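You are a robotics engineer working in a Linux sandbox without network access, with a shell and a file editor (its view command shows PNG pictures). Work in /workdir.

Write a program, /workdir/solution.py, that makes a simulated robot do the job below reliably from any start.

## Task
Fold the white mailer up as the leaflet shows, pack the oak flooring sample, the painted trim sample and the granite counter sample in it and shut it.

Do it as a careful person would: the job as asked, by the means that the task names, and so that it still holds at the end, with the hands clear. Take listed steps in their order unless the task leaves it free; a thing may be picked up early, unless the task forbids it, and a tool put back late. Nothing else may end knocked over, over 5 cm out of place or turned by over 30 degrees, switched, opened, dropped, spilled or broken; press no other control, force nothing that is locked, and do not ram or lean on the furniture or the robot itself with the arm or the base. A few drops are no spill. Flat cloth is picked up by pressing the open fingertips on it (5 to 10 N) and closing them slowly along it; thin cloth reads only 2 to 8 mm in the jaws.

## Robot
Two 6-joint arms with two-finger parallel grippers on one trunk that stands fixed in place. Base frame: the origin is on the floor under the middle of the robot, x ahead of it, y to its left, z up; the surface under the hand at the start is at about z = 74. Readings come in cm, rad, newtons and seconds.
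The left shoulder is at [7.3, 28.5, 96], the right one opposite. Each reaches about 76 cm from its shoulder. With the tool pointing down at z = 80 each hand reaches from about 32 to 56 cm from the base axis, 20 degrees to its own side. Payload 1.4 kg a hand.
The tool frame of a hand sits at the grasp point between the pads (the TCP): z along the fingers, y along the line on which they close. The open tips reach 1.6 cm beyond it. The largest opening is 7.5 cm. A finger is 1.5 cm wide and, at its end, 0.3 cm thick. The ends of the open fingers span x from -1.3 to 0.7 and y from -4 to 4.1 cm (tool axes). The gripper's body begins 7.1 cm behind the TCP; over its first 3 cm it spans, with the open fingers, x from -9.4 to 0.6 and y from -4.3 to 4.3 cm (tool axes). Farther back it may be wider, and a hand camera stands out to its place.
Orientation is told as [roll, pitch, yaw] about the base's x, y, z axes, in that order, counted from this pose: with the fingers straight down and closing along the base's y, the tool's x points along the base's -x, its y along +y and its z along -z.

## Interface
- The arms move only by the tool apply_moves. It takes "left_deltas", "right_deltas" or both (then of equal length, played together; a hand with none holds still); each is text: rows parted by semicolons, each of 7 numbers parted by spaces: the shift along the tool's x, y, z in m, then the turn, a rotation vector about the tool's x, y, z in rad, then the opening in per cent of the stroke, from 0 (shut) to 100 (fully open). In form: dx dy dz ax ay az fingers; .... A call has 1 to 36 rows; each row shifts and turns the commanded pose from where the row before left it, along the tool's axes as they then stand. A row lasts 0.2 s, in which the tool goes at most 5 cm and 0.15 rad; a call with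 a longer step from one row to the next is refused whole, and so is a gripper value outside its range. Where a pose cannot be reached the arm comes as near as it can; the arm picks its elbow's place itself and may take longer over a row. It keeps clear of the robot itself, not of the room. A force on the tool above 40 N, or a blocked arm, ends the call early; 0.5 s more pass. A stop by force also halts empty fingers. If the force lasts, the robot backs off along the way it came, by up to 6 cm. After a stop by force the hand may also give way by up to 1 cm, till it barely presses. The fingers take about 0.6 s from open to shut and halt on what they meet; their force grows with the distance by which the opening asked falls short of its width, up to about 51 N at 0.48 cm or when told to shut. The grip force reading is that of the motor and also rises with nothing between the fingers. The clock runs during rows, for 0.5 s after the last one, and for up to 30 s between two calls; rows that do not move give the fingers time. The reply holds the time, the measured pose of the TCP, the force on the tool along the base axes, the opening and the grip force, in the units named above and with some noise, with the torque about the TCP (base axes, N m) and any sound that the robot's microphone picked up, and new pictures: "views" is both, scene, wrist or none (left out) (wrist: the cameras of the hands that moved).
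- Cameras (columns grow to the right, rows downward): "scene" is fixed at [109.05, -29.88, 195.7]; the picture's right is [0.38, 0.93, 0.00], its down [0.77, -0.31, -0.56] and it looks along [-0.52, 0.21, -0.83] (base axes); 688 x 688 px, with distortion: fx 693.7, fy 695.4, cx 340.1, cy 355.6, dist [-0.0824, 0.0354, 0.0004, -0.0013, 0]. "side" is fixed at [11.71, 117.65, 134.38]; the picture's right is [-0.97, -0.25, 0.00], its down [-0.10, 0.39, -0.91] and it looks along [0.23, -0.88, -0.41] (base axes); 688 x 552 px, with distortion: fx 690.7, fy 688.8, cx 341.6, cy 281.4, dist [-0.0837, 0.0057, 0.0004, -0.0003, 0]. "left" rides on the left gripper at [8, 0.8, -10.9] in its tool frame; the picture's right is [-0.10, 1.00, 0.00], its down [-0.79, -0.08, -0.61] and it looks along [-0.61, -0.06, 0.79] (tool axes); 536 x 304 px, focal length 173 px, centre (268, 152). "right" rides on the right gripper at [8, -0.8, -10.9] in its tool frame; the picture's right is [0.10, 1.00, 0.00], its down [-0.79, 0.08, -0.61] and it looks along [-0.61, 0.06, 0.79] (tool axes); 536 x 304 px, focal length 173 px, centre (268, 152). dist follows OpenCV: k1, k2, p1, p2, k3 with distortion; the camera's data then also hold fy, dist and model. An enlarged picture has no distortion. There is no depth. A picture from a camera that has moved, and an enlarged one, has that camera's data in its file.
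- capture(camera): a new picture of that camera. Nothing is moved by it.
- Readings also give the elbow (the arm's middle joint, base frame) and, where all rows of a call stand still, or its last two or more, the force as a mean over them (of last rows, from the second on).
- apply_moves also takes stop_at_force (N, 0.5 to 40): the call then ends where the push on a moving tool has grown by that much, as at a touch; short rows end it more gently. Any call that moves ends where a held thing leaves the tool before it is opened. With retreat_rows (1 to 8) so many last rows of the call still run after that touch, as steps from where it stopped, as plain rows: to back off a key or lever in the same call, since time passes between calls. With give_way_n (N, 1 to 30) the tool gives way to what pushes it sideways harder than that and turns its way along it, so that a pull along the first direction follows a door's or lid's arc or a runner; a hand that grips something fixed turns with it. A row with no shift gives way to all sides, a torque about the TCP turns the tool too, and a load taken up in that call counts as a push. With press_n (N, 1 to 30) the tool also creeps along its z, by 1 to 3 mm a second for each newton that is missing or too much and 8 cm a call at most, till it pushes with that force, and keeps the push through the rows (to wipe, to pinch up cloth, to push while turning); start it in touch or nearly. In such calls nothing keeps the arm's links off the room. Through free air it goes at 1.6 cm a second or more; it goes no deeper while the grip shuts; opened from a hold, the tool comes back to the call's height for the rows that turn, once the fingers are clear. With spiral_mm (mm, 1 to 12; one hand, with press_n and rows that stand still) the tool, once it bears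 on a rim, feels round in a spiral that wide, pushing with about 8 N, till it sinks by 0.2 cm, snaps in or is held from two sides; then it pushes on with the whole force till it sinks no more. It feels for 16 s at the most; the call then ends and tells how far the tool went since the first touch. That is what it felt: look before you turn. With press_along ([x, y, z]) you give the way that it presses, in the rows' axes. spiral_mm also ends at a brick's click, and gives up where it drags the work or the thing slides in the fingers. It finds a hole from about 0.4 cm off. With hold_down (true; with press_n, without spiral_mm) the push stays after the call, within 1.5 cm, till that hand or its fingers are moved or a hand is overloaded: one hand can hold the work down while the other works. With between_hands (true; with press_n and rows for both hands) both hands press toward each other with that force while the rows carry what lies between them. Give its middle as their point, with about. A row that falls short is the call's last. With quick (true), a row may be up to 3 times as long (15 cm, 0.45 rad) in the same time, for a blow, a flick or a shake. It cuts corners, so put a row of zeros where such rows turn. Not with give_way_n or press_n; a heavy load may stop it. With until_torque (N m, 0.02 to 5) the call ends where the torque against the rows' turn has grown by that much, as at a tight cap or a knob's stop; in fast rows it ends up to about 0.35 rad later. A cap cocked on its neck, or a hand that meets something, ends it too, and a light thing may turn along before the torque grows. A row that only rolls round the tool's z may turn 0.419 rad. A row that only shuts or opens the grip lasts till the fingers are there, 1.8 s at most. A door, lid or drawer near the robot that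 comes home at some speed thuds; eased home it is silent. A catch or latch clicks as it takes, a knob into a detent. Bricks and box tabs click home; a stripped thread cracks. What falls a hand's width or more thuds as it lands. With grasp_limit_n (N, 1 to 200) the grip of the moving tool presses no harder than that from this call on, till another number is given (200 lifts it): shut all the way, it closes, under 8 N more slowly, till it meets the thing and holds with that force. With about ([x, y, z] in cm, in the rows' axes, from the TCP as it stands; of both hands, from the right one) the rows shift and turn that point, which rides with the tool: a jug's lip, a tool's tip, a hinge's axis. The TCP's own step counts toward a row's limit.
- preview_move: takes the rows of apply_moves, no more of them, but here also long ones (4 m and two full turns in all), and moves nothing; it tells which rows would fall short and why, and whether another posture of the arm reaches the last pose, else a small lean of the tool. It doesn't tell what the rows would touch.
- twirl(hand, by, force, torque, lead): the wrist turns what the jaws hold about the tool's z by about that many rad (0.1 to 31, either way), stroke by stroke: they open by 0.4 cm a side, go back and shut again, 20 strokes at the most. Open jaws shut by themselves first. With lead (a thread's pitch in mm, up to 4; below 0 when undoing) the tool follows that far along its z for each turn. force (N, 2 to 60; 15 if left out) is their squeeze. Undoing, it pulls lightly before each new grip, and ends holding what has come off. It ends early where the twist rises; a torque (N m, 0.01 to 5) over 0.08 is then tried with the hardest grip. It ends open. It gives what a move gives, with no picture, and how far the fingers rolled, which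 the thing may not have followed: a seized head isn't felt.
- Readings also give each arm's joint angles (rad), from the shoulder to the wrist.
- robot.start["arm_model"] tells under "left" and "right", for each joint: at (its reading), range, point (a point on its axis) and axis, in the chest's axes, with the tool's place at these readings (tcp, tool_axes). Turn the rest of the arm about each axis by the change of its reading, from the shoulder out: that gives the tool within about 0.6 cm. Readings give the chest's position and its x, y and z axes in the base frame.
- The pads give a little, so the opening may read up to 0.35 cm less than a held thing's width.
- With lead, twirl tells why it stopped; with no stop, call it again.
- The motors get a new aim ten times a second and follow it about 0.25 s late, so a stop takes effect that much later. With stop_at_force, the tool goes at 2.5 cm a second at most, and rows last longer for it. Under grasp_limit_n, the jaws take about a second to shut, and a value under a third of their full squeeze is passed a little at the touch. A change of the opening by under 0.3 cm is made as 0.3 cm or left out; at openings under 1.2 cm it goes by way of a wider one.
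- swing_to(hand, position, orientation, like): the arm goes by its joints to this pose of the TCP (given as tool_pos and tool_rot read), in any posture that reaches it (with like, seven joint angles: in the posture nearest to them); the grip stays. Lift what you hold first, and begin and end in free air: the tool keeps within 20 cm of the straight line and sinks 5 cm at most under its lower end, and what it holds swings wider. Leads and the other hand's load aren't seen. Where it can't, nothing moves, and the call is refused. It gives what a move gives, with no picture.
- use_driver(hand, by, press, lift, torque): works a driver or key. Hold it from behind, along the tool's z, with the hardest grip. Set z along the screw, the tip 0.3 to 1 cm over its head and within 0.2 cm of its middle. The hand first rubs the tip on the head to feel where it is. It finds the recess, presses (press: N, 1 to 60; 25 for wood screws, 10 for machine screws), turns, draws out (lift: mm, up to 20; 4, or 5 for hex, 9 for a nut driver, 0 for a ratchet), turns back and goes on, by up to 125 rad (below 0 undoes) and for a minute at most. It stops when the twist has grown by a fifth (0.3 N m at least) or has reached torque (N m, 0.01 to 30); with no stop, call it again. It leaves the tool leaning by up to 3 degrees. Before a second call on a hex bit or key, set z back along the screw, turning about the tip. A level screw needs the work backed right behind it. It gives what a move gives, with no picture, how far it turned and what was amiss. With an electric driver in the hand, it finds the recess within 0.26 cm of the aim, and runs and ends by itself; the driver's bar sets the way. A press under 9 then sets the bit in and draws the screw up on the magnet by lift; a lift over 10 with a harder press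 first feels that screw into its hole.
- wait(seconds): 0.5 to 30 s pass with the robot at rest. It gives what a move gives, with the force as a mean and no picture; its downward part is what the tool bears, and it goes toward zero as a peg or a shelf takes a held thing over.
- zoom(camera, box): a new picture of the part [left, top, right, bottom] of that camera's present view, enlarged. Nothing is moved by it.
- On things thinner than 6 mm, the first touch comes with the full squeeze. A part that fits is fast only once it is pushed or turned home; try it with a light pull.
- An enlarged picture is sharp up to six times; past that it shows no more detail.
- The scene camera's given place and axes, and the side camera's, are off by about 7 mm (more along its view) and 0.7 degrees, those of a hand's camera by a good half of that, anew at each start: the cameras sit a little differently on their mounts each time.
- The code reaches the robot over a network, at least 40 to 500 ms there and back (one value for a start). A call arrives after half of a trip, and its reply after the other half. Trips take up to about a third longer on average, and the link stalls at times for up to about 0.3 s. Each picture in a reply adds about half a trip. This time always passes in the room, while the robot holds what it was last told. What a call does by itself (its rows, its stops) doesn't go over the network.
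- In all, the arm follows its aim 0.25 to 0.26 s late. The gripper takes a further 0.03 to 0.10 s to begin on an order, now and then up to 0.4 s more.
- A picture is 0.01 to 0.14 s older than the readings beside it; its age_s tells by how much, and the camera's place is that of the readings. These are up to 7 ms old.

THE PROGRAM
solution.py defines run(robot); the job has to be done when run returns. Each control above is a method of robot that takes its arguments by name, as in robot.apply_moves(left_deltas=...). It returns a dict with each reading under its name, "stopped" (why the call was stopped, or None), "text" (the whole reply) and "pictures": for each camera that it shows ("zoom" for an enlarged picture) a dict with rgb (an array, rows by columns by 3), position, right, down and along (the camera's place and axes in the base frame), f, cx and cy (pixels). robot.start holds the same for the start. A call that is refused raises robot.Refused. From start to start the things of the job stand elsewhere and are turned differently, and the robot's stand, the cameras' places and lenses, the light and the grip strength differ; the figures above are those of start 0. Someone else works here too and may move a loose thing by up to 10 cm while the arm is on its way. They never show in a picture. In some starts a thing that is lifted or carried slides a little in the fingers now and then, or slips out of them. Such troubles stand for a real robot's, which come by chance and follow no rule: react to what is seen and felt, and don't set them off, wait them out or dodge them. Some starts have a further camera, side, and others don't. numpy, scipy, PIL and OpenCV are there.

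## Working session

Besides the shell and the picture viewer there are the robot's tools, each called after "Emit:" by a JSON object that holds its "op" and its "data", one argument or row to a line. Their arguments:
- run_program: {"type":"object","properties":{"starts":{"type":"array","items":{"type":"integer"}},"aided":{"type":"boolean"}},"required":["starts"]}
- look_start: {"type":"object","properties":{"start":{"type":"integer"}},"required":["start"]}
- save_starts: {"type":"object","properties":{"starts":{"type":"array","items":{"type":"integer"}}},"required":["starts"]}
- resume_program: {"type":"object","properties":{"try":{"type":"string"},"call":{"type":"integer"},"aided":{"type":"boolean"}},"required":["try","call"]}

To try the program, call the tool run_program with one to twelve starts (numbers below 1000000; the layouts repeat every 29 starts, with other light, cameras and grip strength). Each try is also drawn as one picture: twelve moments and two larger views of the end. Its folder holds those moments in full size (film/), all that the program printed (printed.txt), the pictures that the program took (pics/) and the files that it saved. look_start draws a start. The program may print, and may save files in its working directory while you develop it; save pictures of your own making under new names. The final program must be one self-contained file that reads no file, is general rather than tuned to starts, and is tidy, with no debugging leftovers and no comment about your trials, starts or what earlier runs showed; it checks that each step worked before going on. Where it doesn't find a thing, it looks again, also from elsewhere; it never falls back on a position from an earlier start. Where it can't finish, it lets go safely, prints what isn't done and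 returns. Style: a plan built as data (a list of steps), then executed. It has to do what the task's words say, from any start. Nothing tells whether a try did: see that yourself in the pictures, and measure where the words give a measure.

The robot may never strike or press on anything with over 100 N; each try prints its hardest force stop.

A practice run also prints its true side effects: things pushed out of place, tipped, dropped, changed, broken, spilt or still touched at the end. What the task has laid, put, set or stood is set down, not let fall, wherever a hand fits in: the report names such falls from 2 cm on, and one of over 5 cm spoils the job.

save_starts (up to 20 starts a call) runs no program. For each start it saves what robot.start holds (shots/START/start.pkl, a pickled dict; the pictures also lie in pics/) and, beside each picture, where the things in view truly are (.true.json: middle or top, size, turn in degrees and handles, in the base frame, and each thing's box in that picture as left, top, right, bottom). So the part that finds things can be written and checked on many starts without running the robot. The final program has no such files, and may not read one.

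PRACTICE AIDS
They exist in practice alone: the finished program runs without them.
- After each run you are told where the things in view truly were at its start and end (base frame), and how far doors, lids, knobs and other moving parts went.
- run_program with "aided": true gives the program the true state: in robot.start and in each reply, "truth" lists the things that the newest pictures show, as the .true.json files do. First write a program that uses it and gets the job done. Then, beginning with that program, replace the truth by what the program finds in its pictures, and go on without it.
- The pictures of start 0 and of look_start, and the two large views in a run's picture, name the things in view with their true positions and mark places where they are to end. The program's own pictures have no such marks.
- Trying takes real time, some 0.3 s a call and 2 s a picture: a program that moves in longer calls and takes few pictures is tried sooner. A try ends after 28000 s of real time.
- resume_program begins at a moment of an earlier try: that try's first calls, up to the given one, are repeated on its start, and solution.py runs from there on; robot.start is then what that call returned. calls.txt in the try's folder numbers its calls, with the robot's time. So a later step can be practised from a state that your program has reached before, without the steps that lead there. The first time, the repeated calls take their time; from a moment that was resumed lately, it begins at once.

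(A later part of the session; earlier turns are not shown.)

```bash
cd /workdir && cat dev/src/50_steps.py
```

```text
# ---------------------------------------------------------------- the steps

class Job(Hands):
    def slide_to(self, place):
        """Drags the blank by a fingertip on each side wall."""
        turn, at, start = tool(-20, 5, 10), (-2, 13), self.eyes.place.copy()
        places = np.linspace(start, place, 2 + int(np.linalg.norm((place - start) * [1, 1, 0.25]) / 1.2))
        paths = {}
        for side in SIDES:
            keys = [self.key(side, (*at, CARD), turn, push=-8 * Z, pace=2, place=p) for p in places]
            pull = unit(keys[-1].position - keys[0].position + 1e-6)
            paths[side] = [*self.press_keys(side, at, turn, 8), *(k._replace(push=k.push + 6 * pull) for k in keys[1:]),
                           keys[-1]._replace(push=keys[-1].push + 7 * pull),
                           *[self.key(side, (*at, CARD), turn, place=place)] * 2, self.key(side, (*at, 4), turn, place=place)]
        self.reach({side: keys[0] for side, keys in paths.items()})
        self.rig.move({side: keys[1:] for side, keys in paths.items()})
        self.eyes.look('slid')

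    def floor_hold(self, side, at):
        return self.press_keys(side, at, tool(-10, 5, 15), 20)

    def lift_back_ear(self, side, attempt=0):
        self.lift_edge(side, (8.4 - 0.6 * attempt, 13.85), -Y, 4.85, tool(0, 0, 11 + 3 * attempt), 1,
                       self.floor_hold(-side, (4, 6)), 6, 8, 1.2, 62)
        self.eyes.look('ear lifted')

    def fold_back_ear(self, side):
        turn, hinge = tool(0, 12, 25), vec(8.4, 9, 0.15)
        self.arrive(side, self.key(side, hinge + (0, 6, 6), turn), self.floor_hold(-side, (4, 6)), 7)
        self.move(side, self.key(side, hinge + (0, 6, 1), turn, pace=2),
                  *self.crease(side, hinge, Y, Z, 3.6, turn, 30, 172, 1.6, 2, 1.2), self.key(side, hinge + (0, 0, 8), turn))
        self.eyes.look('ear folded')

    def lift_inner_wall(self, side, attempt=0):
        self.lift_edge(side, (2 - attempt, 23.8), -Y, 6.9, tool(0, 0, 11 + 3 * attempt), 1,
                       self.floor_hold(-side, (4, 6)), 6, 8, 1.2, 66)
        self.eyes.look('inner lifted')

    def take_back_ear(self, side, lean, goal):
        """Grips a back ear and gives the keys that hold the back wall at any angle by it."""
        def key(angle, gap, back=0, **more):
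            turn = tool(0, lean + angle - wall)
            along, out = 4.2, 2.3
            at = vec(5.4 + along * cos(angle) - out * sin(angle), 9, 0.15 + along * sin(angle) + out * cos(angle))
            return self.key(side, at - back * turn[:, 2], turn, gap, **more)

        wall = self.eyes.angle["back wall"]
        self.reach({side: key(wall, 4, 5)})
        self.eyes.look('over ear')
        wall = self.eyes.angle["back wall"]
        self.move(side, key(wall, 4, 4), key(wall, 4, pace=1.5), key(wall, 0), key(wall, 0), grasp_limit_n=60)
        return [key(angle, 0, push=-(2 + angle / 20) * Z, pace=1) for angle in np.linspace(wall, goal, 2 + int((goal - wall) / 7))]

    def raise_back_wall(self):
        hold = self.press_keys(RIGHT, (-1.5, 13.5), tool(-15, 15, 10), 12)
        self.reach({RIGHT: hold[0]})
        self.move(RIGHT, *hold[1:])
        stroke = self.take_back_ear(LEFT, 5, 42)
        self.move(LEFT, *stroke)
        self.eyes.look('back half')
        stroke = self.take_back_ear(RIGHT, 5, 88)
        self.eyes.look('both')
        self.let_go(LEFT, 4, 7 * Z)
        self.eyes.look('left off')
        self.move(RIGHT, *stroke)
        self.eyes.look('back held')

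    def lift_front_wall(self, attempt=0):
        room = self.key(LEFT, (-12.46, 7, 0), DOWN).position[0]
        bank = np.clip(8 + 2.5 * (room - 25), 5, 12)
        self.lift_edge(LEFT, (-12.46, 7 - 0.7 * attempt), X, 7.06, tool(-90, 0, -bank), -1,
                       self.press_keys(RIGHT, (4.4, -6), tool(-35, 12, 37), 20), min(FULL_GAP, 1 / sin(bank)),
                       (10, 8, 13)[attempt % 3], 2, 58 + bank)
        self.eyes.look('front lifted')

    def fold_front_wall(self):
        turn, hinge = tool(-90, 30, 0), vec(-5.4, 6.5, 0.15)
        self.arrive(LEFT, self.key(LEFT, hinge + (-7.7, 0, 8), turn), self.press_keys(RIGHT, (3.7, 3.5), tool(-45, 25, 18), 20), 7)
        self.move(LEFT, self.key(LEFT, hinge + (-7.7, 0, 1.5), turn, pace=2),
                  *self.crease(LEFT, hinge, -X, Z, 5, turn, 35, 163, 3.0, 3, 2)[:-2])
        self.eyes.look('front over')
        self.move(LEFT, *self.crease(LEFT, hinge, -X, Z, 5, turn, 35, 163, 3.0, 3, 2)[-2:], self.key(LEFT, hinge + (0, 0, 10), turn))
        self.eyes.look('front folded')

    def fold_front_ear(self, side):
        wall = self.eyes.angle["front wall"]

        def on_wall(angle, height, gap, **more):
            at = vec(-5.4 - height * cos(angle), 5.5, 0.15 + height * sin(angle))
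            return self.key(-side, at, tool(-90, 35, angle - 90), gap, **more)

        turn, hinge = tool(-90, 38, 10), vec(-5.7, 9, 3.8)
        self.reach({-side: on_wall(90, 10, 5), side: self.key(side, hinge + (-2.5, 3.4, 6), turn)})
        self.rig.move({-side: [on_wall(90, 4.8, 5, pace=2), on_wall(90, 4.8, 0), on_wall(90, 4.8, 0), on_wall(84, 4.8, 0, push=-8 * Z)],
                       side: [self.key(side, hinge + (-2.5, 3.4, 0), turn, pace=2)]}, grasp_limit_n=30)
        self.eyes.look('wall held')
        self.move(side, *self.crease(side, hinge, Y, X, 3.4, turn, 0, 155, 2.0, 1.5), self.key(side, hinge + (3, 3, 6), turn))
        self.eyes.look('front ear')
        self.move(-side, on_wall(90, 4.8, 0), on_wall(90, 4.8, 3), on_wall(90, 10, 3))
        self.eyes.look('released')

    def roll_side(self, side):
        def key(y, z, lean, bank, gap=0, **more):
            return self.key(side, (0.5, y, z), tool(0, lean, bank), gap, -1, **{"pace": 1.2, **more})

        self.reach({side: key(26, 2.5, 10, 50)}, 10)
        keys = [key(26, 0.8, 10, 50), key(21, 0.9, 10, 50)]
        for angle, radius, lean, bank in ((20, 11.8, 12, 50), (40, 11.8, 20, 45), (60, 11.8, 30, 40), (80, 11.8, 40, 35), (100, 11.8, 42, 30)):
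            keys.append(key(9.33 + radius * cos(angle), radius * sin(angle), lean, bank))
        self.move(side, *keys)
        self.eyes.look('outer up')
        keys = []
        for angle, bank, gap in ((120, 26, 4), (140, 22, 7.5), (160, 18, 7.5), (185, 16, 7.5), (210, 12, 6.5), (235, 6, 4.5)):
            keys.append(key(9 + 4.6 * cos(angle), 7.1 + 4.6 * sin(angle), 42, bank, gap))
        self.move(side, *keys)
        self.eyes.look('inner down')
        self.move(side, self.key(side, (1, 9, 3.3), tool(0, 42), 2, pace=1), *[self.key(side, (1, 9, 3.3), tool(0, 42), 0)] * 3, grasp_limit_n=8)
        self.eyes.look('pinched')

    def seat_side(self, side):
        self.move(side, self.key(side, (1.5, 9, 1.6), tool(0, 42), 0, push=-12 * Z, pace=0.5), *[self.key(side, (1.5, 9, 1.6), tool(0, 42), 0, push=-14 * Z)] * 2)
        self.eyes.look('pushed')
        if self.eyes.angle[sided(side, 'wall top')] < 84:
            self.move(side, *[self.key(side, (1.5, 9, 1.0), tool(0, 42), 0, push=-16 * Z, pace=0.5)] * 4, grasp_limit_n=25)
            self.eyes.look('pushed 2')
        self.move(side, self.key(side, (1.5, 9, 2.6), tool(0, 42), 0, push=-6 * Z))

    def release_back_ear(self):
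        self.let_go(RIGHT, 2, 6 * Z)
        self.eyes.look('ear let go')

    def release_side(self, side):
        self.let_go(side, 3, 8 * Z - 2 * X)
        self.eyes.look('side let go')

    def pack(self, name, layer):
        t = self.eyes.samples[name]; width = t['size'][1]
        side = LEFT if (about(Z, -self.eyes.place[2]) @ (vec(*t['centre']) - vec(*self.eyes.place[:2], 0)))[1] > 0 else RIGHT
        arm = self.rig.arms[side]

        def grip(place, lean, height, gap, **more):
            return self.key(side, (0, 0, 0.35 + 0.55 * sin(lean) + height), tool(-90, lean), gap, place=place, **more)

        def ease(place, lean):
            return min(0.25, *(arm.solve(*grip(place, lean, height, 0)[:2])[1] for height in (0, 5))) - lean / 1000

        place, lean = max(((vec(*t['centre'][:2], t['yaw'] + turn), lean) for turn in (90, -90) for lean in (25, 32, 40)), key=lambda c: ease(*c))
        log('     ', name, side, place, lean, ease(place, lean))
        if ease(place, lean) < 0:
            raise Trouble("out of reach")
        self.reach({side: grip(place, lean, 4, FULL_GAP), -side: self.rest_key(-side)}, 10)
        self.move(side, grip(place, lean, 0, FULL_GAP, pace=1.3), *[grip(place, lean, 0, 0)] * 3, grasp_limit_n=60)
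        self.eyes.look('gripped')
        floor = CARD + 1.6 * layer
        beside = self.key(side, (-1, 21, 11), tool(-90, lean))
        self.move(side, grip(place, lean, 3, 0, pace=1.5), *self.route(side, beside, 5)[1:], grip(None, lean, 10.5, 0))
        self.eyes.look('over box')
        self.move(side, grip(None, lean, floor + 1, 0, pace=1.8), grip(None, lean, floor, 0, pace=0.6), grip(None, lean, floor, 0, push=-3 * Z))
        self.eyes.look('set down')
        self.move(side, *[grip(None, lean, floor, width + 0.7)] * 4, grip(None, lean, 11, width + 0.7, pace=2), beside._replace(gap=width + 0.7))
        self.eyes.look('packed')

    def on_lid(self, tilt, bend, beyond, y):
        """A point on the tuck, or for `beyond` below 0 on the lid, with the lid tilted forward from upright."""
        angle = tilt + bend * (beyond > 0)
        hinge = vec(5.4 + 7.06 * cos(self.eyes.angle["back wall"]), y, 7.2)
        return hinge + 10.39 * vec(-sin(tilt), 0, cos(tilt)) + beyond * vec(-sin(angle), 0, cos(angle))

    def lid_tilt(self):
        return self.eyes.angle["back wall"] + self.eyes.angle["lid"] - 90

    def fold_tuck(self):
        def clamp(tilt, y, gap, **more):
            return self.key(RIGHT, self.on_lid(tilt, 0, -3.2, y), about(Y, -tilt) @ tool(-89, 73), gap, **more)

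        def key(bend, radius=4.4, y=5, **more):
            return self.key(LEFT, self.on_lid(0, bend, radius, y), tool(-78, 72), **{"pace": 1.4, **more})

        tilt = self.lid_tilt()
        behind = tilt * 3.4 + self.eyes.angle["tuck"] - 40
        self.reach({LEFT: key(behind, 5, 13, pace=3), RIGHT: clamp(tilt, 16, 5)}, 18)
        self.move(RIGHT, clamp(tilt, 6.8, 5, pace=2), *[clamp(tilt, 6.8, 0)] * 3, clamp(0, 6.8, 0, push=-5 * Z), grasp_limit_n=40)
        self.eyes.look('lid held')
        self.move(LEFT, key(behind, 5, pace=2), *(key(bend) for bend in (*range(-10, 140, 20), *[140] * 5)))
        self.eyes.look('tuck over')
        self.move(LEFT, key(110), key(80), key(60, 6, 13, pace=3), self.wing_key(LEFT, -15, 10, 1))
        self.eyes.look('tuck folded')

    def release_lid(self):
        self.let_go(RIGHT, 3, 9 * Y + 3 * Z)
        self.move(RIGHT, self.wing_key(RIGHT, -15, 10, 1))
        self.eyes.look('lid let go')

    def wing_key(self, side, angle, radius, gap, **more):
        """The key with the jaws' front finger at an angle round a wing's hinge."""
        turn = tool(np.interp(angle, (60, 140), (-78, -89)), 70)
        return self.key(side, (5.4 - radius * sin(angle), 8.2 + radius * cos(angle), 12.2), turn, gap, -1, **more)

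    def fold_wing(self, side):
        self.move(side, self.wing_key(side, -15, 8, 1), self.wing_key(side, -20, 4.2, 1),
                  *(self.wing_key(side, angle, radius, gap, pace=1.2) for angle, radius, gap in (
                      (10, 4.2, 0), (35, 4.2, 2), (60, 4.2, 5), (85, 4, 6), (110, 3.6, 6), (130, 3.4, 5))))
        self.eyes.look('wing swept')
        self.move(side, self.wing_key(side, 160, 3, 2.4, pace=1), *[self.wing_key(side, 174, 3, 0)] * 3, grasp_limit_n=15)
        self.eyes.look('wing pinched')

    def release_wings(self):
        self.rig.wait(2)
        self.rig.move({side: [self.wing_key(side, 130, 3.4, 5, pace=1.5), self.wing_key(side, 90, 4, 6), self.wing_key(side, 30, 9, 6)] for side in SIDES})
        self.eyes.look('wings let go')

    def shut_lid(self):
        def straddle(tilt, bend, y=5.3, slack=0, down=3.3, **more):
            ends = self.on_lid(tilt, bend, -3.3, y), self.on_lid(tilt, bend, down, y)
            fingers, span = tool(-78, 70)[:, 2], ends[0] - ends[1]
            span = span - Y * (span @ fingers) / fingers[1]
            turn = np.column_stack([cross(unit(span), fingers), unit(span), fingers])
            gap = min(FULL_GAP, np.linalg.norm(span) + 0.35 + slack)
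            return self.key(LEFT, sum(ends) / 2 - (0.55 + slack / 2) * turn[:, 0], turn, gap, **more)

        def press(tilt, roll, lean, gap=FULL_GAP, **more):
            turn = tool(-78, lean) @ about(Z, roll)
            return self.key(LEFT, self.on_lid(tilt, 0, -3.3, 5.3) + 0.15 * Z - 0.55 * turn[:, 0], turn, gap, 1, **more)

        tilt, bend = self.lid_tilt(), self.eyes.angle["tuck"]
        self.rig.move({LEFT: [straddle(tilt, bend, 13, 2)], RIGHT: [self.wing_key(RIGHT, 30, 14, 6)]})
        self.rig.settle(LEFT)
        self.eyes.look('by lid')
        self.move(LEFT, straddle(tilt, bend, slack=2, pace=2), straddle(tilt, bend),
                  *(straddle(t, max(b, bend), pace=1.2) for t, b in ((12, 85), (24, 100), (36, 112), (47, 118))))
        self.eyes.look('lid 47')
        self.move(LEFT, *(straddle(t, b, down=d, pace=0.8) for t, b, d in ((55, 120, 3.3), (63, 118, 3), (70, 110, 2.2))))
        self.eyes.look('lid 63')
        self.move(LEFT, press(74, 10, 66, 5.5, pace=0.8), press(82, -5, 58, pace=0.8), press(90, -10, 45, pace=0.8),
                  *[press(90, -10, 45, push=-7 * Z)] * 8)
        self.eyes.look('lid down')
        self.move(LEFT, press(90, -10, 45), self.key(LEFT, (-3, 8, 14), tool(-78, 45), FULL_GAP, pace=1.5))
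        self.eyes.look('lid let go')
        self.rig.wait(3)
        self.eyes.look('end')
```

```bash
cd /workdir && cat exp/head.py exp/e15.py; cat dev/build.sh dev/lg.sh
```

```text
#!/bin/bash
# usage: build.sh exp/NAME.py   (aided experiment)
cd /workdir/dev; cat src/10_model.py src/20_arm.py src/30_truth.py src/40_hands.py src/5*.py exp/head.py $1 > ../solution.py; python3 -m py_compile ../solution.py && wc -l ../solution.py
#!/bin/bash
# usage: lg.sh 008_start7  -> one line per look
python3 - "$@" <<'P'
import sys,re
t=open('/workdir/runs/%s/log.txt'%sys.argv[1]).read()
t=t.replace(' \n         ',' | ').replace('np.float64','')
t=re.sub(r'\[\s+','[',t); t=re.sub(r'  +',' ',t); t=re.sub(r'\.(\s|\])',r'\1',t)
if len(sys.argv)>2 and sys.argv[2]=='s': t=re.sub(r' \| .*','',t)
print('\n'.join(l[:260] for l in t.split('\n')))
Pcat: exp/head.py: No such file or directory
cat: exp/e15.py: No such file or directory
```

```bash
cd /workdir/dev && cat exp/head.py exp/e15.py; ls exp; cat sim.py
```

```text
import pickle, traceback
np.set_printoptions(suppress=True, precision=2, linewidth=200)
def log(*a):
    open('log.txt', 'a').write(' '.join(str(x) for x in a) + '\n')
STARTS = {0:(31.9,-15.1),1:(27.4,-9.0),2:(28.7,-6.6),3:(29.7,3.5),4:(31.4,-7.4),5:(41.1,-4.9),6:(46.6,-1.5),7:(36.2,-7.3),8:(27.7,2.4),9:(42.3,-3.1),10:(38.4,-13.7),11:(42.4,-3.4),12:(43.0,-4.9),13:(39.1,-1.0),14:(41.3,10.7),15:(27.5,-10.3),16:(44.5,0.8),17:(42.9,-3.2),18:(44.2,-13.9),19:(36.2,-24.5),20:(46.0,8.7),21:(42.6,-1.4),22:(42.2,9.3),23:(42.8,-4.4),24:(41.0,3.7),25:(39.4,3.9),26:(38.7,8.5),27:(33.1,4.4),28:(34.7,-6.1)}
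def which(place): return min(STARTS, key=lambda s: np.hypot(*(vec(*STARTS[s]) - place[:2])))
class Tap:
    """Records every call."""
    def __init__(s, robot): s.r = robot; s.start = robot.start; s.Refused = robot.Refused; s.n = 0; s.rec = []; s.keep('start', {}, robot.start)
    def keep(s, name, kw, r):
        s.rec.append((name, kw, {k: v for k, v in r.items() if k != 'pictures'}, {c: {**p, 'rgb': cv2.imencode('.png', p['rgb'])[1]} for c, p in r.get('pictures', {}).items() if c != 'zoom'}))
    def dump(s): pickle.dump(s.rec, open('rec.pkl', 'wb'))
    def __getattr__(s, name):
        if name == 'snap': raise AttributeError(name)
        f = getattr(s.r, name)
        def call(**kw):
            r = f(**kw); s.n += 1; s.keep(name, kw, r)
            extra = [l for l in r['text'].split('\n') if not l.startswith(('t:', 'left_', 'right_', 'chest', 'truth')) and 'pics/' not in l and 'joints allow' not in l and l.strip()]
            if extra and name not in ('zoom', 'capture'): log('   call', s.n, '|'.join(extra)[:230])
            return r
        return call
def play(J, steps):
    states = {}
    for step in steps:
        check = step[-1] if callable(step[-1]) else None
        name, *a = step[:-1] if check else step
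        for attempt in range(4):
            log('==', name, a, 'call', J.rig.robot.n)
            states[J.rig.robot.n] = ({s: {**m.__dict__, 'key': tuple(m.key)} for s, m in J.rig.arms.items()}, J.eyes.place.copy(), dict(J.eyes.angle), dict(J.eyes.samples))
            pickle.dump(states, open('states.pkl', 'wb'))
            try: getattr(J, name)(*a, *([attempt] if name.startswith('lift') else []))
            except Trouble as e:
                log('TROUBLE', e)
                for s in SIDES: log('   ', NAME[s], J.tip(s), J.rig.arms[s].force, J.rig.arms[s].joints)
                J.eyes.look('TROUBLE'); J.rig.robot.dump()
                if name != 'pack' or str(e) != 'out of reach': return
            except Exception: log(traceback.format_exc()); J.rig.robot.dump(); return
            J.rig.robot.dump()
            if not check or check(): break
        else:
            if name != 'slide_to': return log('GAVE UP')
import copy, re
def probe(J, tag, side, make):
    for heading in (-20, 0):
        arm = copy.deepcopy(J.rig.arms[side]); keep = J.eyes.place; rows = []
        for x in np.arange(43, 28, -.5):
            J.eyes.place = vec(x, -4, heading); k = make(); q = arm.solve(k.position, k.turn)[0]; p, T = arm.chain(q + arm.torques(q, k.push) / arm.STIFFNESS)[:2]
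            rows.append(' '.join('%.5f' % v for v in (*arm.told[1].T @ (p - arm.told[0]) / 100, *rotvec(arm.told[1].T @ T), k.gap / .075))); arm.told = (p, T)
        J.eyes.place = keep
        try: t = J.rig.robot.r.preview_move(**{NAME[side] + '_deltas': ';'.join(rows)})['text']
        except Exception as e: t = repr(e)
        m = re.search(r'short: row ([\d, ]+)\((.*?);', t)
        log('probe', tag, heading, ([43.5 - .5 * int(n) for n in m.group(1).split(',')][:40:1][0], len(m.group(1).split(',')), m.group(2)) if m else t[:100])
def run(robot):
    rig = Rig(Tap(robot)); J = Job(rig, Eyes(rig)); s = which(J.eyes.place); log('start', s, J.eyes.place); A = J.eyes.angle
    goal = vec(*{24: (39.5, 2, -1), 17: (40, -1, 0), 25: (39.4, 2, -5), 7: (37.5, -4, -5), 9: (40, -2, 3), 4: (34.5, -6, -20)}[s])
    plan = [('slide_to', goal, lambda: np.linalg.norm((J.eyes.place - goal) * [1, .6, .25]) < 1.3),
            ('lift_front_wall', lambda: A['front wall'] > 14), ('fold_front_wall',), ('fold_front_ear', 1), ('fold_front_ear', -1)]
    for d in SIDES:
        plan += [('lift_back_ear', d, lambda d=d: A[sided(d, 'back ear')] > 14), ('fold_back_ear', d), ('lift_inner_wall', d, lambda d=d: A[sided(d, 'inner wall')] > 12)]
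    plan += [('raise_back_wall',), ('roll_side', 1), ('seat_side', 1), ('release_back_ear',), ('roll_side', -1), ('seat_side', -1), ('release_side', 1), ('release_side', -1)]
    plan += [('pack', n, i) for i, n in enumerate(('oak flooring sample', 'painted trim sample', 'granite counter sample'))]
    plan += [('fold_tuck',), ('fold_wing', 1), ('release_lid',), ('fold_wing', -1), ('release_wings',), ('shut_lid',)]
    if s == 4 and hasattr(robot, 'preview_move'):
        J.reach({LEFT: J.key(LEFT, (0, 0, 14), tool(), place=(38, 35, 0)), RIGHT: J.key(RIGHT, (0, 0, 14), tool(), place=(38, -35, 0))})
        for b, g in ((5, 7.5), (12, 5)): probe(J, 'lift %d' % b, LEFT, lambda: J.key(LEFT, (-13.96, 7, 0), tool(-90, 0, -b), g, -1, push=-4 * Z))
        probe(J, 'scoop', LEFT, lambda: J.key(LEFT, (-13.1, 6.5, 1.6), tool(-90, 30)))
        probe(J, 'fear', RIGHT, lambda: J.key(RIGHT, (-8.2, 12.4, 3.8), tool(-90, 38, 10)))
        probe(J, 'hold', RIGHT, lambda: J.key(RIGHT, (3.2, 9, 4.4), tool(0, 52)))
        probe(J, 'sweep', RIGHT, lambda: J.key(RIGHT, (.5, 4.4, 6.7), tool(0, 42, 16), 7.5, -1))
    play(J, plan)
e11.py
e14.py
e15.py
head.py
"""My own rough stand-in for the robot and the blank, for planning motions."""
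import sys,os; sys.path.insert(0,os.path.dirname(__file__))
import numpy as np, mujoco, cv2, pickle
from scipy.spatial.transform import Rotation as Rot
from scipy.spatial import ConvexHull
from blank import PANELS,CARD
from kin import Kin
R0=np.diag([-1.,1,-1]); rv=lambda v:Rot.from_rotvec(v).as_matrix(); logr=lambda R:Rot.from_matrix(R).as_rotvec()
KP=np.array([70,69,63,15.7,12.8,11.2]); KD=np.array([5,5,5,1.2,1.1,.9]); FR=np.array([.3,.7,.65,.14,.12,.07])
HANDS=('left','right'); SIDE={'left':1,'right':-1}
S=lambda v:' '.join('%.6f'%(x/100) for x in np.ravel(v))
def boxv(x0,x1,y0,y1,z0,z1): return np.array([(x,y,z) for x in(x0,x1) for y in(y0,y1) for z in(z0,z1)],float)
def cyl(a,b,r,n=10):
    a,b=np.array(a,float),np.array(b,float); d=(b-a)/np.linalg.norm(b-a); u=np.cross(d,[.3,.5,.81]); u/=np.linalg.norm(u); v=np.cross(d,u)
    return np.array([p+r*(u*np.cos(t)+v*np.sin(t)) for p in(a,b) for t in np.arange(n)*2*np.pi/n])
SAMPLES={'oak flooring sample':((10,5.4,1.6),.06,(120,62,38)),'painted trim sample':((9,5.4,1.6),.045,(110,140,105)),'granite counter sample':((7.6,5,1.6),.164,(110,100,95))}
GRIPS=('bearL','bearR')
class World:
    def __init__(s,box,samples,edge=26.,mu_card=.4,mu_pad=1.,mu_fin=.7,mu_table=.35):
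        s.meshes={}; s.col={}; 
        def G(name,v,col,attr=''):
            s.meshes[name]=np.array(v,float); s.col[name]=col; return '<geom name="%s" type="mesh" mesh="%s" %s/>'%(name,name,attr)
        def arm(h):
            k=h[0]; bit,oth=(2,4) if k=='l' else (4,2); A='contype="%d" conaffinity="1" friction="%.2f .003 .0001" priority="2" mass="%%g"'%(bit,mu_fin); D=(45,45,48)
            J=lambda i,ax:'<joint name="%s%d" axis="%s" armature="%g" damping="%g" frictionloss="%g" solreffriction="0.005 1" solimpfriction="0.99 0.999 0.001"/>'%(k,i,ax,.03 if i<3 else .004,KD[i],FR[i])
            fing=''
            for sg,f in((1,'p'),(-1,'n')):
                M=lambda v:np.array(v,float)*[1,sg,1]; th=lambda z:.3+(1.6-z)*.29
                sec=lambda z,x0,y0=.06:[(x0,y0,z),(.55,y0,z),(x0,th(z)*.6,z),(.55,th(z),z)]
                fing+='<body name="%s%s" gravcomp="1"><joint name="%s%s" type="slide" axis="0 %d 0" range="0 .0375" armature="1.5" damping="120" solreflimit=".004 1"/>'%(k,f,k,f,sg)
                fing+=G(k+f+'pad',M([(x,y,z) for y in(0,.1) for x,z in((-.6,1.6),(.55,1.6),(.55,-3),(-2.4,-3),(-2.4,-.3))]),D,(A%.005).replace('%.2f .003'%mu_fin,'%.2f .003'%mu_pad)+' condim="4"')
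                fing+=G(k+f+'blade',M(sec(1.6,-.6)+sec(-2.4,-4.8)+sec(-4.4,-6.8)),D,A%.03)
                fing+=G(k+f+'web',M([(x,y,z) for y in(.06,1.3) for x,z in((-4.8,-2.4),(-9.4,-4.4),(-4.8,-4.4))]),D,A%.01)
                fing+=G(k+f+'base',M(boxv(-9.4,.6,.06,2.1,-5.6,-4.4)),D,A%.03)+'</body>'
            hand=G(k+'rail',boxv(-9.4,.6,-4.3,4.3,-7.8,-5.65),D,A%.2)+G(k+'barrel',cyl((-4.43,0,-7.8),(-4.43,0,-13.5),2.9),D,A%.25)+G(k+'motor',boxv(-9.4,-7.3,-1.4,1.4,-11,-7.8),D,A%.03)
            hand+=G(k+'mast',boxv(-1.6,8.4,-.45+.4*SIDE[h],.45+.4*SIDE[h],-12.6,-11.7),D,A%.01)+G(k+'cam',boxv(-1,1,-1,1,-1,1)@rv([0,.66,0])+[8.65,.85*SIDE[h],-11.75],D,A%.02)
            e=Kin.L2*np.array([-np.sin(Kin.BEND),0,np.cos(Kin.BEND)])
            return ('<body name="%sb0" pos="%s" gravcomp="1">'%(k,S([6,30*SIDE[h],96]))+J(0,'0 0 1')+G(k+'sh',cyl((2,-3,0),(2,3,0),3.4),D,A%.5)+
              '<body pos="%s" gravcomp="1">'%S([2,0,0])+J(1,'0 1 0')+G(k+'up',cyl((0,0,0),(0,0,Kin.L1),3),(200,200,205),A%1)+
              '<body pos="%s" gravcomp="1">'%S([0,0,Kin.L1])+J(2,'0 1 0')+G(k+'fore',cyl((-6,0,2),e,2.7),(200,200,205),A%.8)+G(k+'elb',cyl((0,-3.5,0),(0,3.5,0),3.4),D,A%.2)+
              '<body pos="%s" gravcomp="1">'%S(e)+J(3,'0 1 0')+G(k+'w1',cyl((0,-3.3,0),(0,3.3,0),3),D,A%.3)+G(k+'w2',cyl((2.9,0,Kin.L3),(7,0,Kin.L3),3),D,A%.1)+G(k+'w3',boxv(2,5,-2,2,0,Kin.L3),D,A%.1)+
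              '<body pos="%s" gravcomp="1">'%S([0,0,Kin.L3])+J(4,'1 0 0')+G(k+'w4',cyl((0,0,-2.5),(0,0,3.1),2.9),D,A%.3)+
              '<body name="%stool" pos="%s" gravcomp="1">'%(k,S(Kin.TOOL))+J(5,'0 0 1').replace('<joint','<joint pos="%s"'%S(-Kin.TOOL))+hand+fing+'</body>'*6)
        s.len={}
        def panel(n,o0):
            par,o,ax,poly=PANELS[n]; o=np.array([*o,0.]); p=np.array(poly,float)
            x='<body name="%s" pos="%s">'%(n,S(o-o0))
            if par is None: x='<body name="floor" pos="%s" euler="0 0 %g"><joint type="free" name="floor" armature=".002"/>'%(S([box[0],box[1],74+CARD/2]),np.radians(box[2]))
            else:
                a=np.array(ax,float); on=p[np.abs((p-o[:2])@[-a[1],a[0]])<1e-3]@a; s.len[n]=on.max()-on.min()
                x+='<joint name="%s" axis="%g %g 0" range="-2 3.002" armature="%g" damping="%g" stiffness="1" solreflimit=".004 1" solimplimit=".99 .999 .001"/>'%(n,*ax,2e-5*s.len[n],6e-4*s.len[n])
            if 'ear' in n: p[:,0]=np.sign(p[:,0])*np.maximum(np.abs(p[:,0]),np.where(np.abs(p[:,1])>9.1,5.75,5.75)+.25)
            x+=G(n,[(a-o[0],b-o[1],z) for a,b in p for z in(-CARD/2,CARD/2)],(215,200,180),'density="160" contype="1" conaffinity="7" friction="%g .001 .0001"'%mu_card)
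            return x+''.join(panel(c,o) for c in PANELS if PANELS[c][0]==n)+'</body>'
        body=arm('left')+arm('right')+panel('floor',np.zeros(3))
        for n,(x,y,yaw,*z) in samples.items():
            d,m,c=SAMPLES[n]; k=n.split()[0]; body+='<body name="%s" pos="%s" euler="0 0 %g"><freejoint name="%s"/>'%(k,S([x,y,74.8+sum(z)]),np.radians(yaw),k)+G(k,boxv(-1,1,-1,1,-1,1)*d/2,c,'mass="%g" contype="1" conaffinity="7" friction=".45 .002 .0001"'%m)+'</body>'
        st='<geom name="table" type="box" pos="%s" size="%s" contype="1" conaffinity="7" priority="1" friction="%g .001 .0001"/>'%(S([edge+45,-5,72]),S([45,62,2]),mu_table); s.meshes['table']=boxv(-45,45,-62,62,-2,2); s.col['table']=(205,145,80)
        st+=G('beam',boxv(-5,13,-38,38,85,91.5),(30,30,33),'contype="1" conaffinity="1"')+G('leaflet',[(edge+47+dx+t,y,z) for dx,z in((0,74),(9,100)) for t in(0,.5) for y in(-2,45)],(220,215,205),'contype="1" conaffinity="7"')
        ex=''.join('<exclude body1="%s" body2="%s"/>'%(a+k,b+k) for k in'LR' for a,b in(('outer','inner'),))+''.join('<exclude body1="floor" body2="inner%s"/>'%k for k in 'LR')
        xml='<mujoco><compiler angle="radian"/><option timestep=".002" integrator="implicitfast" cone="elliptic" impratio="20"><flag multiccd="enable"/></option><default><geom solref=".005 1" solimp=".99 .999 .0003"/></default><asset>'+''.join('<mesh name="%s" vertex="%s"/>'%(n,S(v)) for n,v in s.meshes.items() if n!='table')+'</asset><worldbody>'+st+body+'</worldbody><contact>'+ex+'</contact><equality>'+''.join('<joint joint1="%sp" joint2="%sn" solref=".004 1" solimp=".99 .999 .001"/>'%(k,k) for k in'lr')+''.join('<weld name="%s%s" body1="%stool" body2="%s" active="false" solref=".005 1" solimp=".9999 .9999 .001" torquescale=".3"/>'%(k,n,k,n) for k in 'lr' for n in GRIPS)+'</equality></mujoco>'
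        s.m=m=mujoco.MjModel.from_xml_string(xml); s.d=mujoco.MjData(m); s.faces={}
        for n,v in s.meshes.items():
            h=ConvexHull(v); F={}
            for e,t in zip(h.equations,h.simplices): F.setdefault(tuple(np.round(e,3)),set()).update(t)
            out=[]
            for e,idx in F.items():
                p=v[list(idx)]; c=p.mean(0); u=(p[0]-c); w=np.cross(e[:3],u); out.append((np.array(e[:3]),p[np.argsort(np.arctan2((p-c)@w,(p-c)@u))]))
            s.faces[n]=out
    def pose(s,n):
        g=s.m.geom(n)
        if n=='table': return s.d.geom_xpos[g.id]*100,np.eye(3)
        b=g.bodyid[0]; return s.d.xpos[b]*100,s.d.xmat[b].reshape(3,3)
    def draw(s,pos,C,f,W,H,cx=None,cy=None,lines=True):
        cx=W/2 if cx is None else cx; cy=H/2 if cy is None else cy
        im=np.zeros((H,W,3),'u1'); im[:]=(120,100,85); zb=np.zeros((H,W),'f4'); L=np.array([.35,.25,.9])
        for n,F in s.faces.items():
            p,R=s.pose(n); A=C.T@R; t=C.T@(p-pos)
            for nr,v in F:
                q=v@A.T+t; nc=A@nr; d=nc@q[0]
                if d>=-1e-4 or q[:,2].max()<1.5: continue
                if q[:,2].min()<1.5:
                    o=[]
                    for a,b in zip(q,np.roll(q,-1,0)):
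                        if a[2]>=1.5: o.append(a)
                        if (a[2]-1.5)*(b[2]-1.5)<0: o.append(a+(b-a)*(1.5-a[2])/(b[2]-a[2]))
                    q=np.array(o)
                u=q[:,:2]/q[:,2:]*f+[cx,cy]; x0,y0=np.maximum(np.floor(u.min(0)),0).astype(int); x1,y1=np.minimum(np.ceil(u.max(0))+1,[W,H]).astype(int)
                if x1<=x0 or y1<=y0: continue
                mk=np.zeros((y1-y0,x1-x0),'u1'); pts=np.round((u-[x0,y0])*16).astype('i4'); cv2.fillConvexPoly(mk,pts,1,8,4)
                if lines: cv2.polylines(mk,[pts],True,2,1,8,4)
                iz=(nc[0]*(np.arange(x0,x1)-cx)[None]/f+nc[1]*(np.arange(y0,y1)-cy)[:,None]/f+nc[2])/d; iz=np.minimum(iz,1/q[:,2].min())
                k=(mk>0)&(iz>zb[y0:y1,x0:x1]); zb[y0:y1,x0:x1][k]=iz[k]; c=np.array(s.col[n],float)
                if n in PANELS and abs(nr[2])<.5: c=np.array([95.,65,40])
                if lines and c[0]<50: c=c*2.2 if n[0]=='l' else c*[2.6,2,2]
                c=c*(.62+.38*((R@nr)@L))
                im[y0:y1,x0:x1][k]=c; im[y0:y1,x0:x1][k&(mk==2)]=c*.55
        return im
class Refused(Exception): pass
class Robot:
    Refused=Refused
    def __init__(s,box=(38,0,0),samples=None,edge=26.,seed=0,err=0.,crease=.75,pics=False,**kw):
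        if samples is None: samples={'oak flooring sample':(48,36,30),'painted trim sample':(52,-35,100),'granite counter sample':(38,-38,10)}
        s.w=World(box,samples,edge,**kw); s.m,s.d=m,d=s.w.m,s.w.d; i=m.joint('floor').dofadr[0]; m.dof_armature[i:i+3]=.15; m.dof_armature[i+3:i+6]=.001; mujoco.mj_setConst(m,d); s.rng=rng=np.random.default_rng(seed); s.K={h:Kin(SIDE[h]) for h in HANDS}; s.names=list(samples); s.pics=pics
        s.qi={h:np.array([m.joint(h[0]+str(i)).qposadr[0] for i in range(6)]) for h in HANDS}; s.vi={h:np.array([m.joint(h[0]+str(i)).dofadr[0] for i in range(6)]) for h in HANDS}
        s.fq={h:[m.joint(h[0]+f).qposadr[0] for f in'pn'] for h in HANDS}; s.fv={h:[m.joint(h[0]+f).dofadr[0] for f in'pn'] for h in HANDS}
        s.off={h:err*rng.normal(size=6)*np.radians([.3,.3,.4,.8,.6,.8]) for h in HANDS}; s.mount={h:(err*rng.normal(size=3)*.2,err*rng.normal(size=3)*.004) for h in HANDS}
        s.cmd={'left':(np.array([27,0.,95]),R0),'right':(np.array([27,-28.,99]),R0)}; s.aim={h:s.K[h].ik(*s.cmd[h])[0] for h in HANDS}; s.servo={h:s.aim[h].copy() for h in HANDS}
        s.g={h:7.5 for h in HANDS}; s.gs=dict(s.g); s.lim={h:35. for h in HANDS}
        for h in HANDS: d.qpos[s.qi[h]]=s.aim[h]+s.off[h]; d.qpos[s.fq[h]]=.0375
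        s.cn=list(s.w.len); s.cj=np.array([m.joint(n).id for n in s.cn]); s.cq=m.jnt_qposadr[s.cj]; s.cl=np.array([s.w.len[n] for n in s.cn]); n=len(s.cn)
        s.org=np.zeros(n); s.sg=np.ones(n); s.set=np.zeros(n); s.emax=np.zeros(n); s.Mc=crease; s.locked=set(); s.sounds=[]; s.film=[]; s.every=0; s.hits={}; s.near={}; s.calls=0
        s.own={h:[m.geom(g).id for g in s.w.meshes if g[0]==h[0] and m.geom(g).contype[0] in(2,4) and g[1:] not in('sh','up','elb','ppad','npad')] for h in HANDS}
        mujoco.mj_forward(m,d); s.tick(10); s.start=s.reply('both')
    STATE='cmd aim servo g gs lim org sg set emax locked'.split()
    def save(s): return pickle.dumps(({k:getattr(s,k) for k in s.STATE},s.d.qpos.copy(),s.d.time))
    def load(s,b):
        a,q,t=pickle.loads(b); s.__dict__.update(a); s.d.qpos[:]=q; s.d.time=t; mujoco.mj_forward(s.m,s.d); s.tick(2)
    def angles(s): return dict(zip(s.cn,np.degrees(s.d.qpos[s.cq])))
    def tick(s,n=1):
        m,d=s.m,s.d
        for _ in range(n):
            th=np.degrees(d.qpos[s.cq]); rest=s.org+s.sg*s.set; fl=s.sg*(th-rest)<-8; s.org[fl]=rest[fl]; s.sg[fl]*=-1; s.set[fl]=0
            e=s.sg*(th-s.org); s.set=np.where(e>8,np.maximum(s.set,np.minimum(.5*e-1,e-8)),s.set); s.set+=np.where((e>8)&(s.set<.6*e),(.6*e-s.set)*.02/4,0); s.emax=np.maximum(s.emax,np.abs(th))
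            k=s.Mc*s.cl/np.maximum(10,.5*s.emax)*57.3/100; rest=s.org+s.sg*s.set; A=dict(zip(s.cn,th))
            for c in'LR':
                if c not in s.locked and A['outer'+c]>82 and A['top'+c]+A['inner'+c]+A['outer'+c]>265 and A['top'+c]>75: s.locked.add(c); s.sounds.append('a click')
                if c in s.locked:
                    for n in('outer','top','inner'): i=s.cn.index(n+c); k[i]=4; rest[i]=90
            m.jnt_stiffness[s.cj]=k; m.qpos_spring[s.cq]=np.radians(rest)
            for h in HANDS: s.servo[h]+=(s.aim[h]-s.servo[h])*.14; s.gs[h]+=np.clip(s.g[h]-s.gs[h],-.25,.25)
            for h in HANDS:
                w=d.qpos[s.fq[h]].sum()*100
                for n in GRIPS:
                    e=m.equality(h[0]+n).id
                    if s.gs[h]>.4: d.eq_active[e]=0
                    elif not d.eq_active[e] and .2<w<.4 and s.gs[h]<.01 and s.lim[h]>20:
                        T=s.touching()
                        if T.get((h[0]+'ppad',n),0)>10 and T.get((h[0]+'npad',n),0)>10:
                            a,b=m.body(h[0]+'tool').id,m.body(n).id; Ra,Rb=d.xmat[a].reshape(3,3),d.xmat[b].reshape(3,3)
                            m.eq_data[e,:3]=Rb.T@(d.xpos[a]-d.xpos[b]); m.eq_data[e,3:6]=0; m.eq_data[e,6:10]=np.roll(Rot.from_matrix(Ra.T@Rb).as_quat(),1); d.eq_active[e]=1
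            welded={h:any(d.eq_active[m.equality(h[0]+n).id] for n in GRIPS) for h in HANDS}
            for _ in range(5):
                for h in HANDS:
                    d.qfrc_applied[s.vi[h]]=KP*(s.servo[h]+s.off[h]-d.qpos[s.qi[h]]); w=d.qpos[s.fq[h]].sum()*100
                    d.qfrc_applied[s.fv[h]]=np.clip(106*(s.gs[h]-w-(.5 if s.gs[h]<.01 else 0)),-(3 if welded[h] else s.lim[h]),51)
                mujoco.mj_step(m,d,2)
            if s.every and int(d.time/s.every)!=int((d.time-.02)/s.every): s.snap()
    def snap(s,tag=''): s.film.append((s.d.time,tag,s.d.qpos.copy()))
    def touching(s):
        out={}; f=np.zeros(6)
        for i,c in enumerate(s.d.contact):
            a,b=(s.m.geom(g).name for g in c.geom); ra,rb=(s.m.geom_contype[g]>1 for g in c.geom)
            if ra or rb or 'leaflet' in(a,b) or 'beam' in(a,b):
                mujoco.mj_contactForce(s.m,s.d,i,f); k=(a,b) if ra else (b,a); out[k]=out.get(k,0)+f[0]
        return out
    def gap(s):
        best=(99,'',''); B=s.m.geom('beam').id; X=s.d.geom_xpos; rb=s.m.geom_rbound
        for a,b in[(a,b) for a in s.own['left'] for b in s.own['right']]+[(a,B) for h in HANDS for a in s.own[h]]:
            if (np.linalg.norm(X[a]-X[b])-rb[a]-rb[b])*100<min(best[0],5):
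                x=s.dist(s.m.geom(a).name,s.m.geom(b).name)-(.8 if b==B else 0)
                if x<best[0]: best=(x,s.m.geom(a).name,s.m.geom(b).name)
        return best
    def dist(s,a,b):
        from scipy.optimize import nnls
        A,B=(s.w.meshes[n]@s.w.pose(n)[1].T+s.w.pose(n)[0] for n in(a,b)); c=A.mean(0); M=np.vstack([np.hstack([(A-c).T,(c-B).T]),1e3*np.r_[np.ones(len(A)),np.zeros(len(B))],1e3*np.r_[np.zeros(len(A)),np.ones(len(B))]])
        return nnls(M,np.array([0,0,0,1e3,1e3]))[1]
    def read(s,h): q=s.d.qpos[s.qi[h]]-s.off[h]; return q,*s.K[h].fk(q)
    def force(s,h):
        q,p,R=s.read(h); J=s.K[h].jac(q,p); J[:3]/=100; t=KP*(s.servo[h]-q)-KD*s.d.qvel[s.vi[h]]; return -np.linalg.solve(J@J.T+1e-4*np.eye(6),J@t)
    def truth(s):
        p,R=s.w.pose('floor'); T=[{'name':'white mailer','centre':list(p),'yaw':np.degrees(np.arctan2(R[1,0],R[0,0]))-90,'tilt':np.degrees(np.arccos(min(1,R[2,2])))}]
        N={'fear':'front ear','bear':'back ear','outer':'outer wall','top':'wall top','inner':'inner wall','wing':'lid wing','front':'front wall','back':'back wall','lid':'lid','tuck':'tuck flap'}
        for n,a in s.angles().items(): T.append({'name':'white mailer '+(N[n] if n in N else {'L':'left ','R':'right '}[n[-1]]+N[n[:-1]]),'now':a})
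        for n in s.names: p,R=s.w.pose(n.split()[0]); T.append({'name':n,'centre':list(p),'yaw':np.degrees(np.arctan2(R[1,0],R[0,0])),'size':SAMPLES[n][0]})
        return T
    def camera(s,name):
        if name in HANDS:
            k=SIDE[name]; c=np.array([8,.8*k,-10.9]); C=np.array([[-.1*k,1,0],[-.79,-.08*k,-.61],[-.61,-.06*k,.79]]).T; C=Rot.from_matrix(C).as_matrix()
            _,p,R=s.read(name); pt,Rt=s.w.pose(name[0]+'rail'); dp,dr=s.mount[name]; nom=(p+R@c,R@C); tr=(pt+Rt@(c+dp),Rt@rv(dr)@C); f,W,H=173,536,304
        else:
            pos=np.array([20,95,140.]); al=np.array([40,0,74])-pos; al/=np.linalg.norm(al); r=np.cross(al,[0,0,1]); r/=np.linalg.norm(r); nom=tr=(pos,np.c_[r,np.cross(al,r),al]); f,W,H=690,688,552
        return nom,tr,f,W,H
    def picture(s,name,box=None):
        nom,tr,f,W,H=s.camera(name); cx,cy=W/2,H/2
        if box is not None: k=min(W/(box[2]-box[0]),H/(box[3]-box[1])); f*=k; cx=(cx-box[0])*k; cy=(cy-box[1])*k; W,H=int((box[2]-box[0])*k),int((box[3]-box[1])*k)
        rgb=cv2.resize(s.w.draw(*tr,2*f,2*W,2*H,2*cx+.5,2*cy+.5,False),(W,H),interpolation=cv2.INTER_AREA) if s.pics else np.zeros((H,W,3),'u1')
        return dict(rgb=rgb,position=nom[0],right=nom[1][:,0],down=nom[1][:,1],along=nom[1][:,2],f=f,cx=cx,cy=cy)
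    def reply(s,views=None,stopped=None,**ex):
        s.calls+=1; r={'t':round(s.d.time,1),'stopped':stopped,'text':' '.join(s.sounds),'pictures':{},'truth':s.truth(),**ex}; s.sounds=[]
        for h in HANDS:
            q,p,R=s.read(h); F=s.force(h); k=-SIDE[h]; w=s.d.qpos[s.fq[h]].sum()*100
            r.update({h+'_tool_pos':list(np.round(p,2)),h+'_tool_rot':list(Rot.from_matrix(R@R0).as_euler('xyz')),h+'_force':[round(float(x),1) for x in F[:3]],h+'_wrist_torque':list(F[3:]),h+'_gripper_width':round(float(w),2),h+'_gripper_force':float(abs(s.d.qfrc_applied[s.fv[h][0]])),h+'_joint angles':[k*q[0],q[1],0,q[2],q[3],k*q[4]+np.pi/2,k*q[5]]})
        for c in{'both':('scene','side','left','right'),'scene':('scene','side'),'wrist':HANDS}.get(views,()): r['pictures'][c]=s.picture(c)
        return r
    def apply_moves(s,left_deltas=None,right_deltas=None,views=None,stop_at_force=None,grasp_limit_n=None,quick=False):
        rows={h:np.array([r.split() for r in t.split(';')],float) for h,t in(('left',left_deltas),('right',right_deltas)) if t}; n=len(next(iter(rows.values()))); k=3 if quick else 1
        for h,r in rows.items():
            if len(r)!=n or n>36 or np.linalg.norm(r[:,:3],axis=1).max()>.0501*k or np.linalg.norm(r[:,3:6],axis=1).max()>.1501*k or r[:,6].min()<0 or r[:,6].max()>100: raise Refused('bad rows')
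            if grasp_limit_n: s.lim[h]=min(35,grasp_limit_n)
        s.tick(12); ex={}; stopped=None; F0={h:s.force(h)[:3] for h in rows}
        for i in range(n):
            a={h:s.cmd[h] for h in rows}; N=10
            if stop_at_force: N=max(10,int(max(np.linalg.norm(r[i,:3]) for r in rows.values())*100/2.5/.02))
            for j in range(1,N+1):
                for h,r in rows.items():
                    p,R=a[h]; p=p+R@r[i,:3]*100*j/N; R=R@rv(r[i,3:6]*j/N); q,mg=s.K[h].ik(p,R); s.cmd[h]=(p,R); s.g[h]=r[i,6]*.075
                    if mg<0: ex[h+' hand out of reach, approached as far as the arm can']='row %d q %s margin %.2f'%(i+1,np.round(q,2),mg); q=np.clip(q,s.K[h].lo,s.K[h].hi)
                    s.aim[h]=q
                s.tick()
                if j%5==0:
                    for h in rows:
                        F=s.force(h)[:3]; u=a[h][1]@rows[h][i,:3]; u=u/(np.linalg.norm(u)+1e-9)
                        if np.linalg.norm(F)>46 or (stop_at_force and -(F-F0[h])@u>stop_at_force): stopped='force %s %.0f'%(h,np.linalg.norm(F))
                    if stopped: break
            for k,v in s.touching().items(): s.hits[k]=max(s.hits.get(k,0),v)
            g=s.gap()
            if g[0]<s.near.get('d',99): s.near={'d':round(g[0],1),'a':g[1],'b':g[2],'t':round(s.d.time,1)}
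            if stopped:
                for h in rows: s.cmd[h]=s.read(h)[1:]; s.aim[h]=s.read(h)[0]
                break
            if all(np.abs(r[i,:6]).max()<1e-7 for r in rows.values()):
                for _ in range(40):
                    if all(abs(s.g[h]-s.gs[h])<.01 for h in rows): break
                    s.tick()
        for h in rows:
            if any(k.startswith(h) for k in ex): s.cmd[h]=s.K[h].fk(s.aim[h])
        s.tick(25); return s.reply(views,stopped,**ex)
    def wait(s,seconds): s.tick(int(seconds/.02)); return s.reply()
    def capture(s,camera): s.tick(10); r={k:v for k,v in s.reply().items() if not k.startswith(HANDS)}; r['pictures'][camera]=s.picture(camera); return r
    def zoom(s,camera,box): s.tick(10); r={k:v for k,v in s.reply().items() if not k.startswith(HANDS)}; r['pictures']['zoom']=s.picture(camera,box); return r
    def sheet(s,views=((-60,25),),cols=4,size=420,span=44,film=None,at=(0,0,6),out='/workdir/pics/m.png'):
        q0=s.d.qpos.copy(); ims=[]
        for t,tag,q in film or s.film:
            s.d.qpos[:]=q; mujoco.mj_kinematics(s.m,s.d); p,R=s.w.pose('floor'); c=p+R@np.array(at,float)
            for az,el in views:
                az,el=np.radians([az,el]); al=-np.array([-np.cos(az)*np.cos(el),-np.sin(az)*np.cos(el),np.sin(el)]); r=np.cross(al,[0,0,1]); r/=np.linalg.norm(r)
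                keep=s.w.faces; s.w.faces={k:v for k,v in keep.items() if k not in('beam','leaflet') and k[1:] not in('sh','up','elb','fore')}
                im=s.w.draw(c-150*al,np.c_[r,np.cross(al,r),al],size*150/span,size,int(size*.8))[...,::-1].copy(); s.w.faces=keep
                cv2.putText(im,'%.1f %s'%(t,tag),(3,14),0,.5,(0,255,255),1); ims.append(im)
        while len(ims)%cols: ims.append(ims[0]*0)
        cv2.imwrite(out,np.vstack([np.hstack(ims[i:i+cols]) for i in range(0,len(ims),cols)])); s.d.qpos[:]=q0; mujoco.mj_forward(s.m,s.d)
if __name__=='__main__':
    import time; r=Robot(pics=True); t=time.time(); r.wait(5); print('5s in',time.time()-t,r.d.ncon,r.reply()['left_tool_pos']); r.snap(); r.sheet(views=((-60,25),(0,40)),cols=2,size=700,span=90)
    t=time.time(); r.capture('left'); print(time.time()-t)
```

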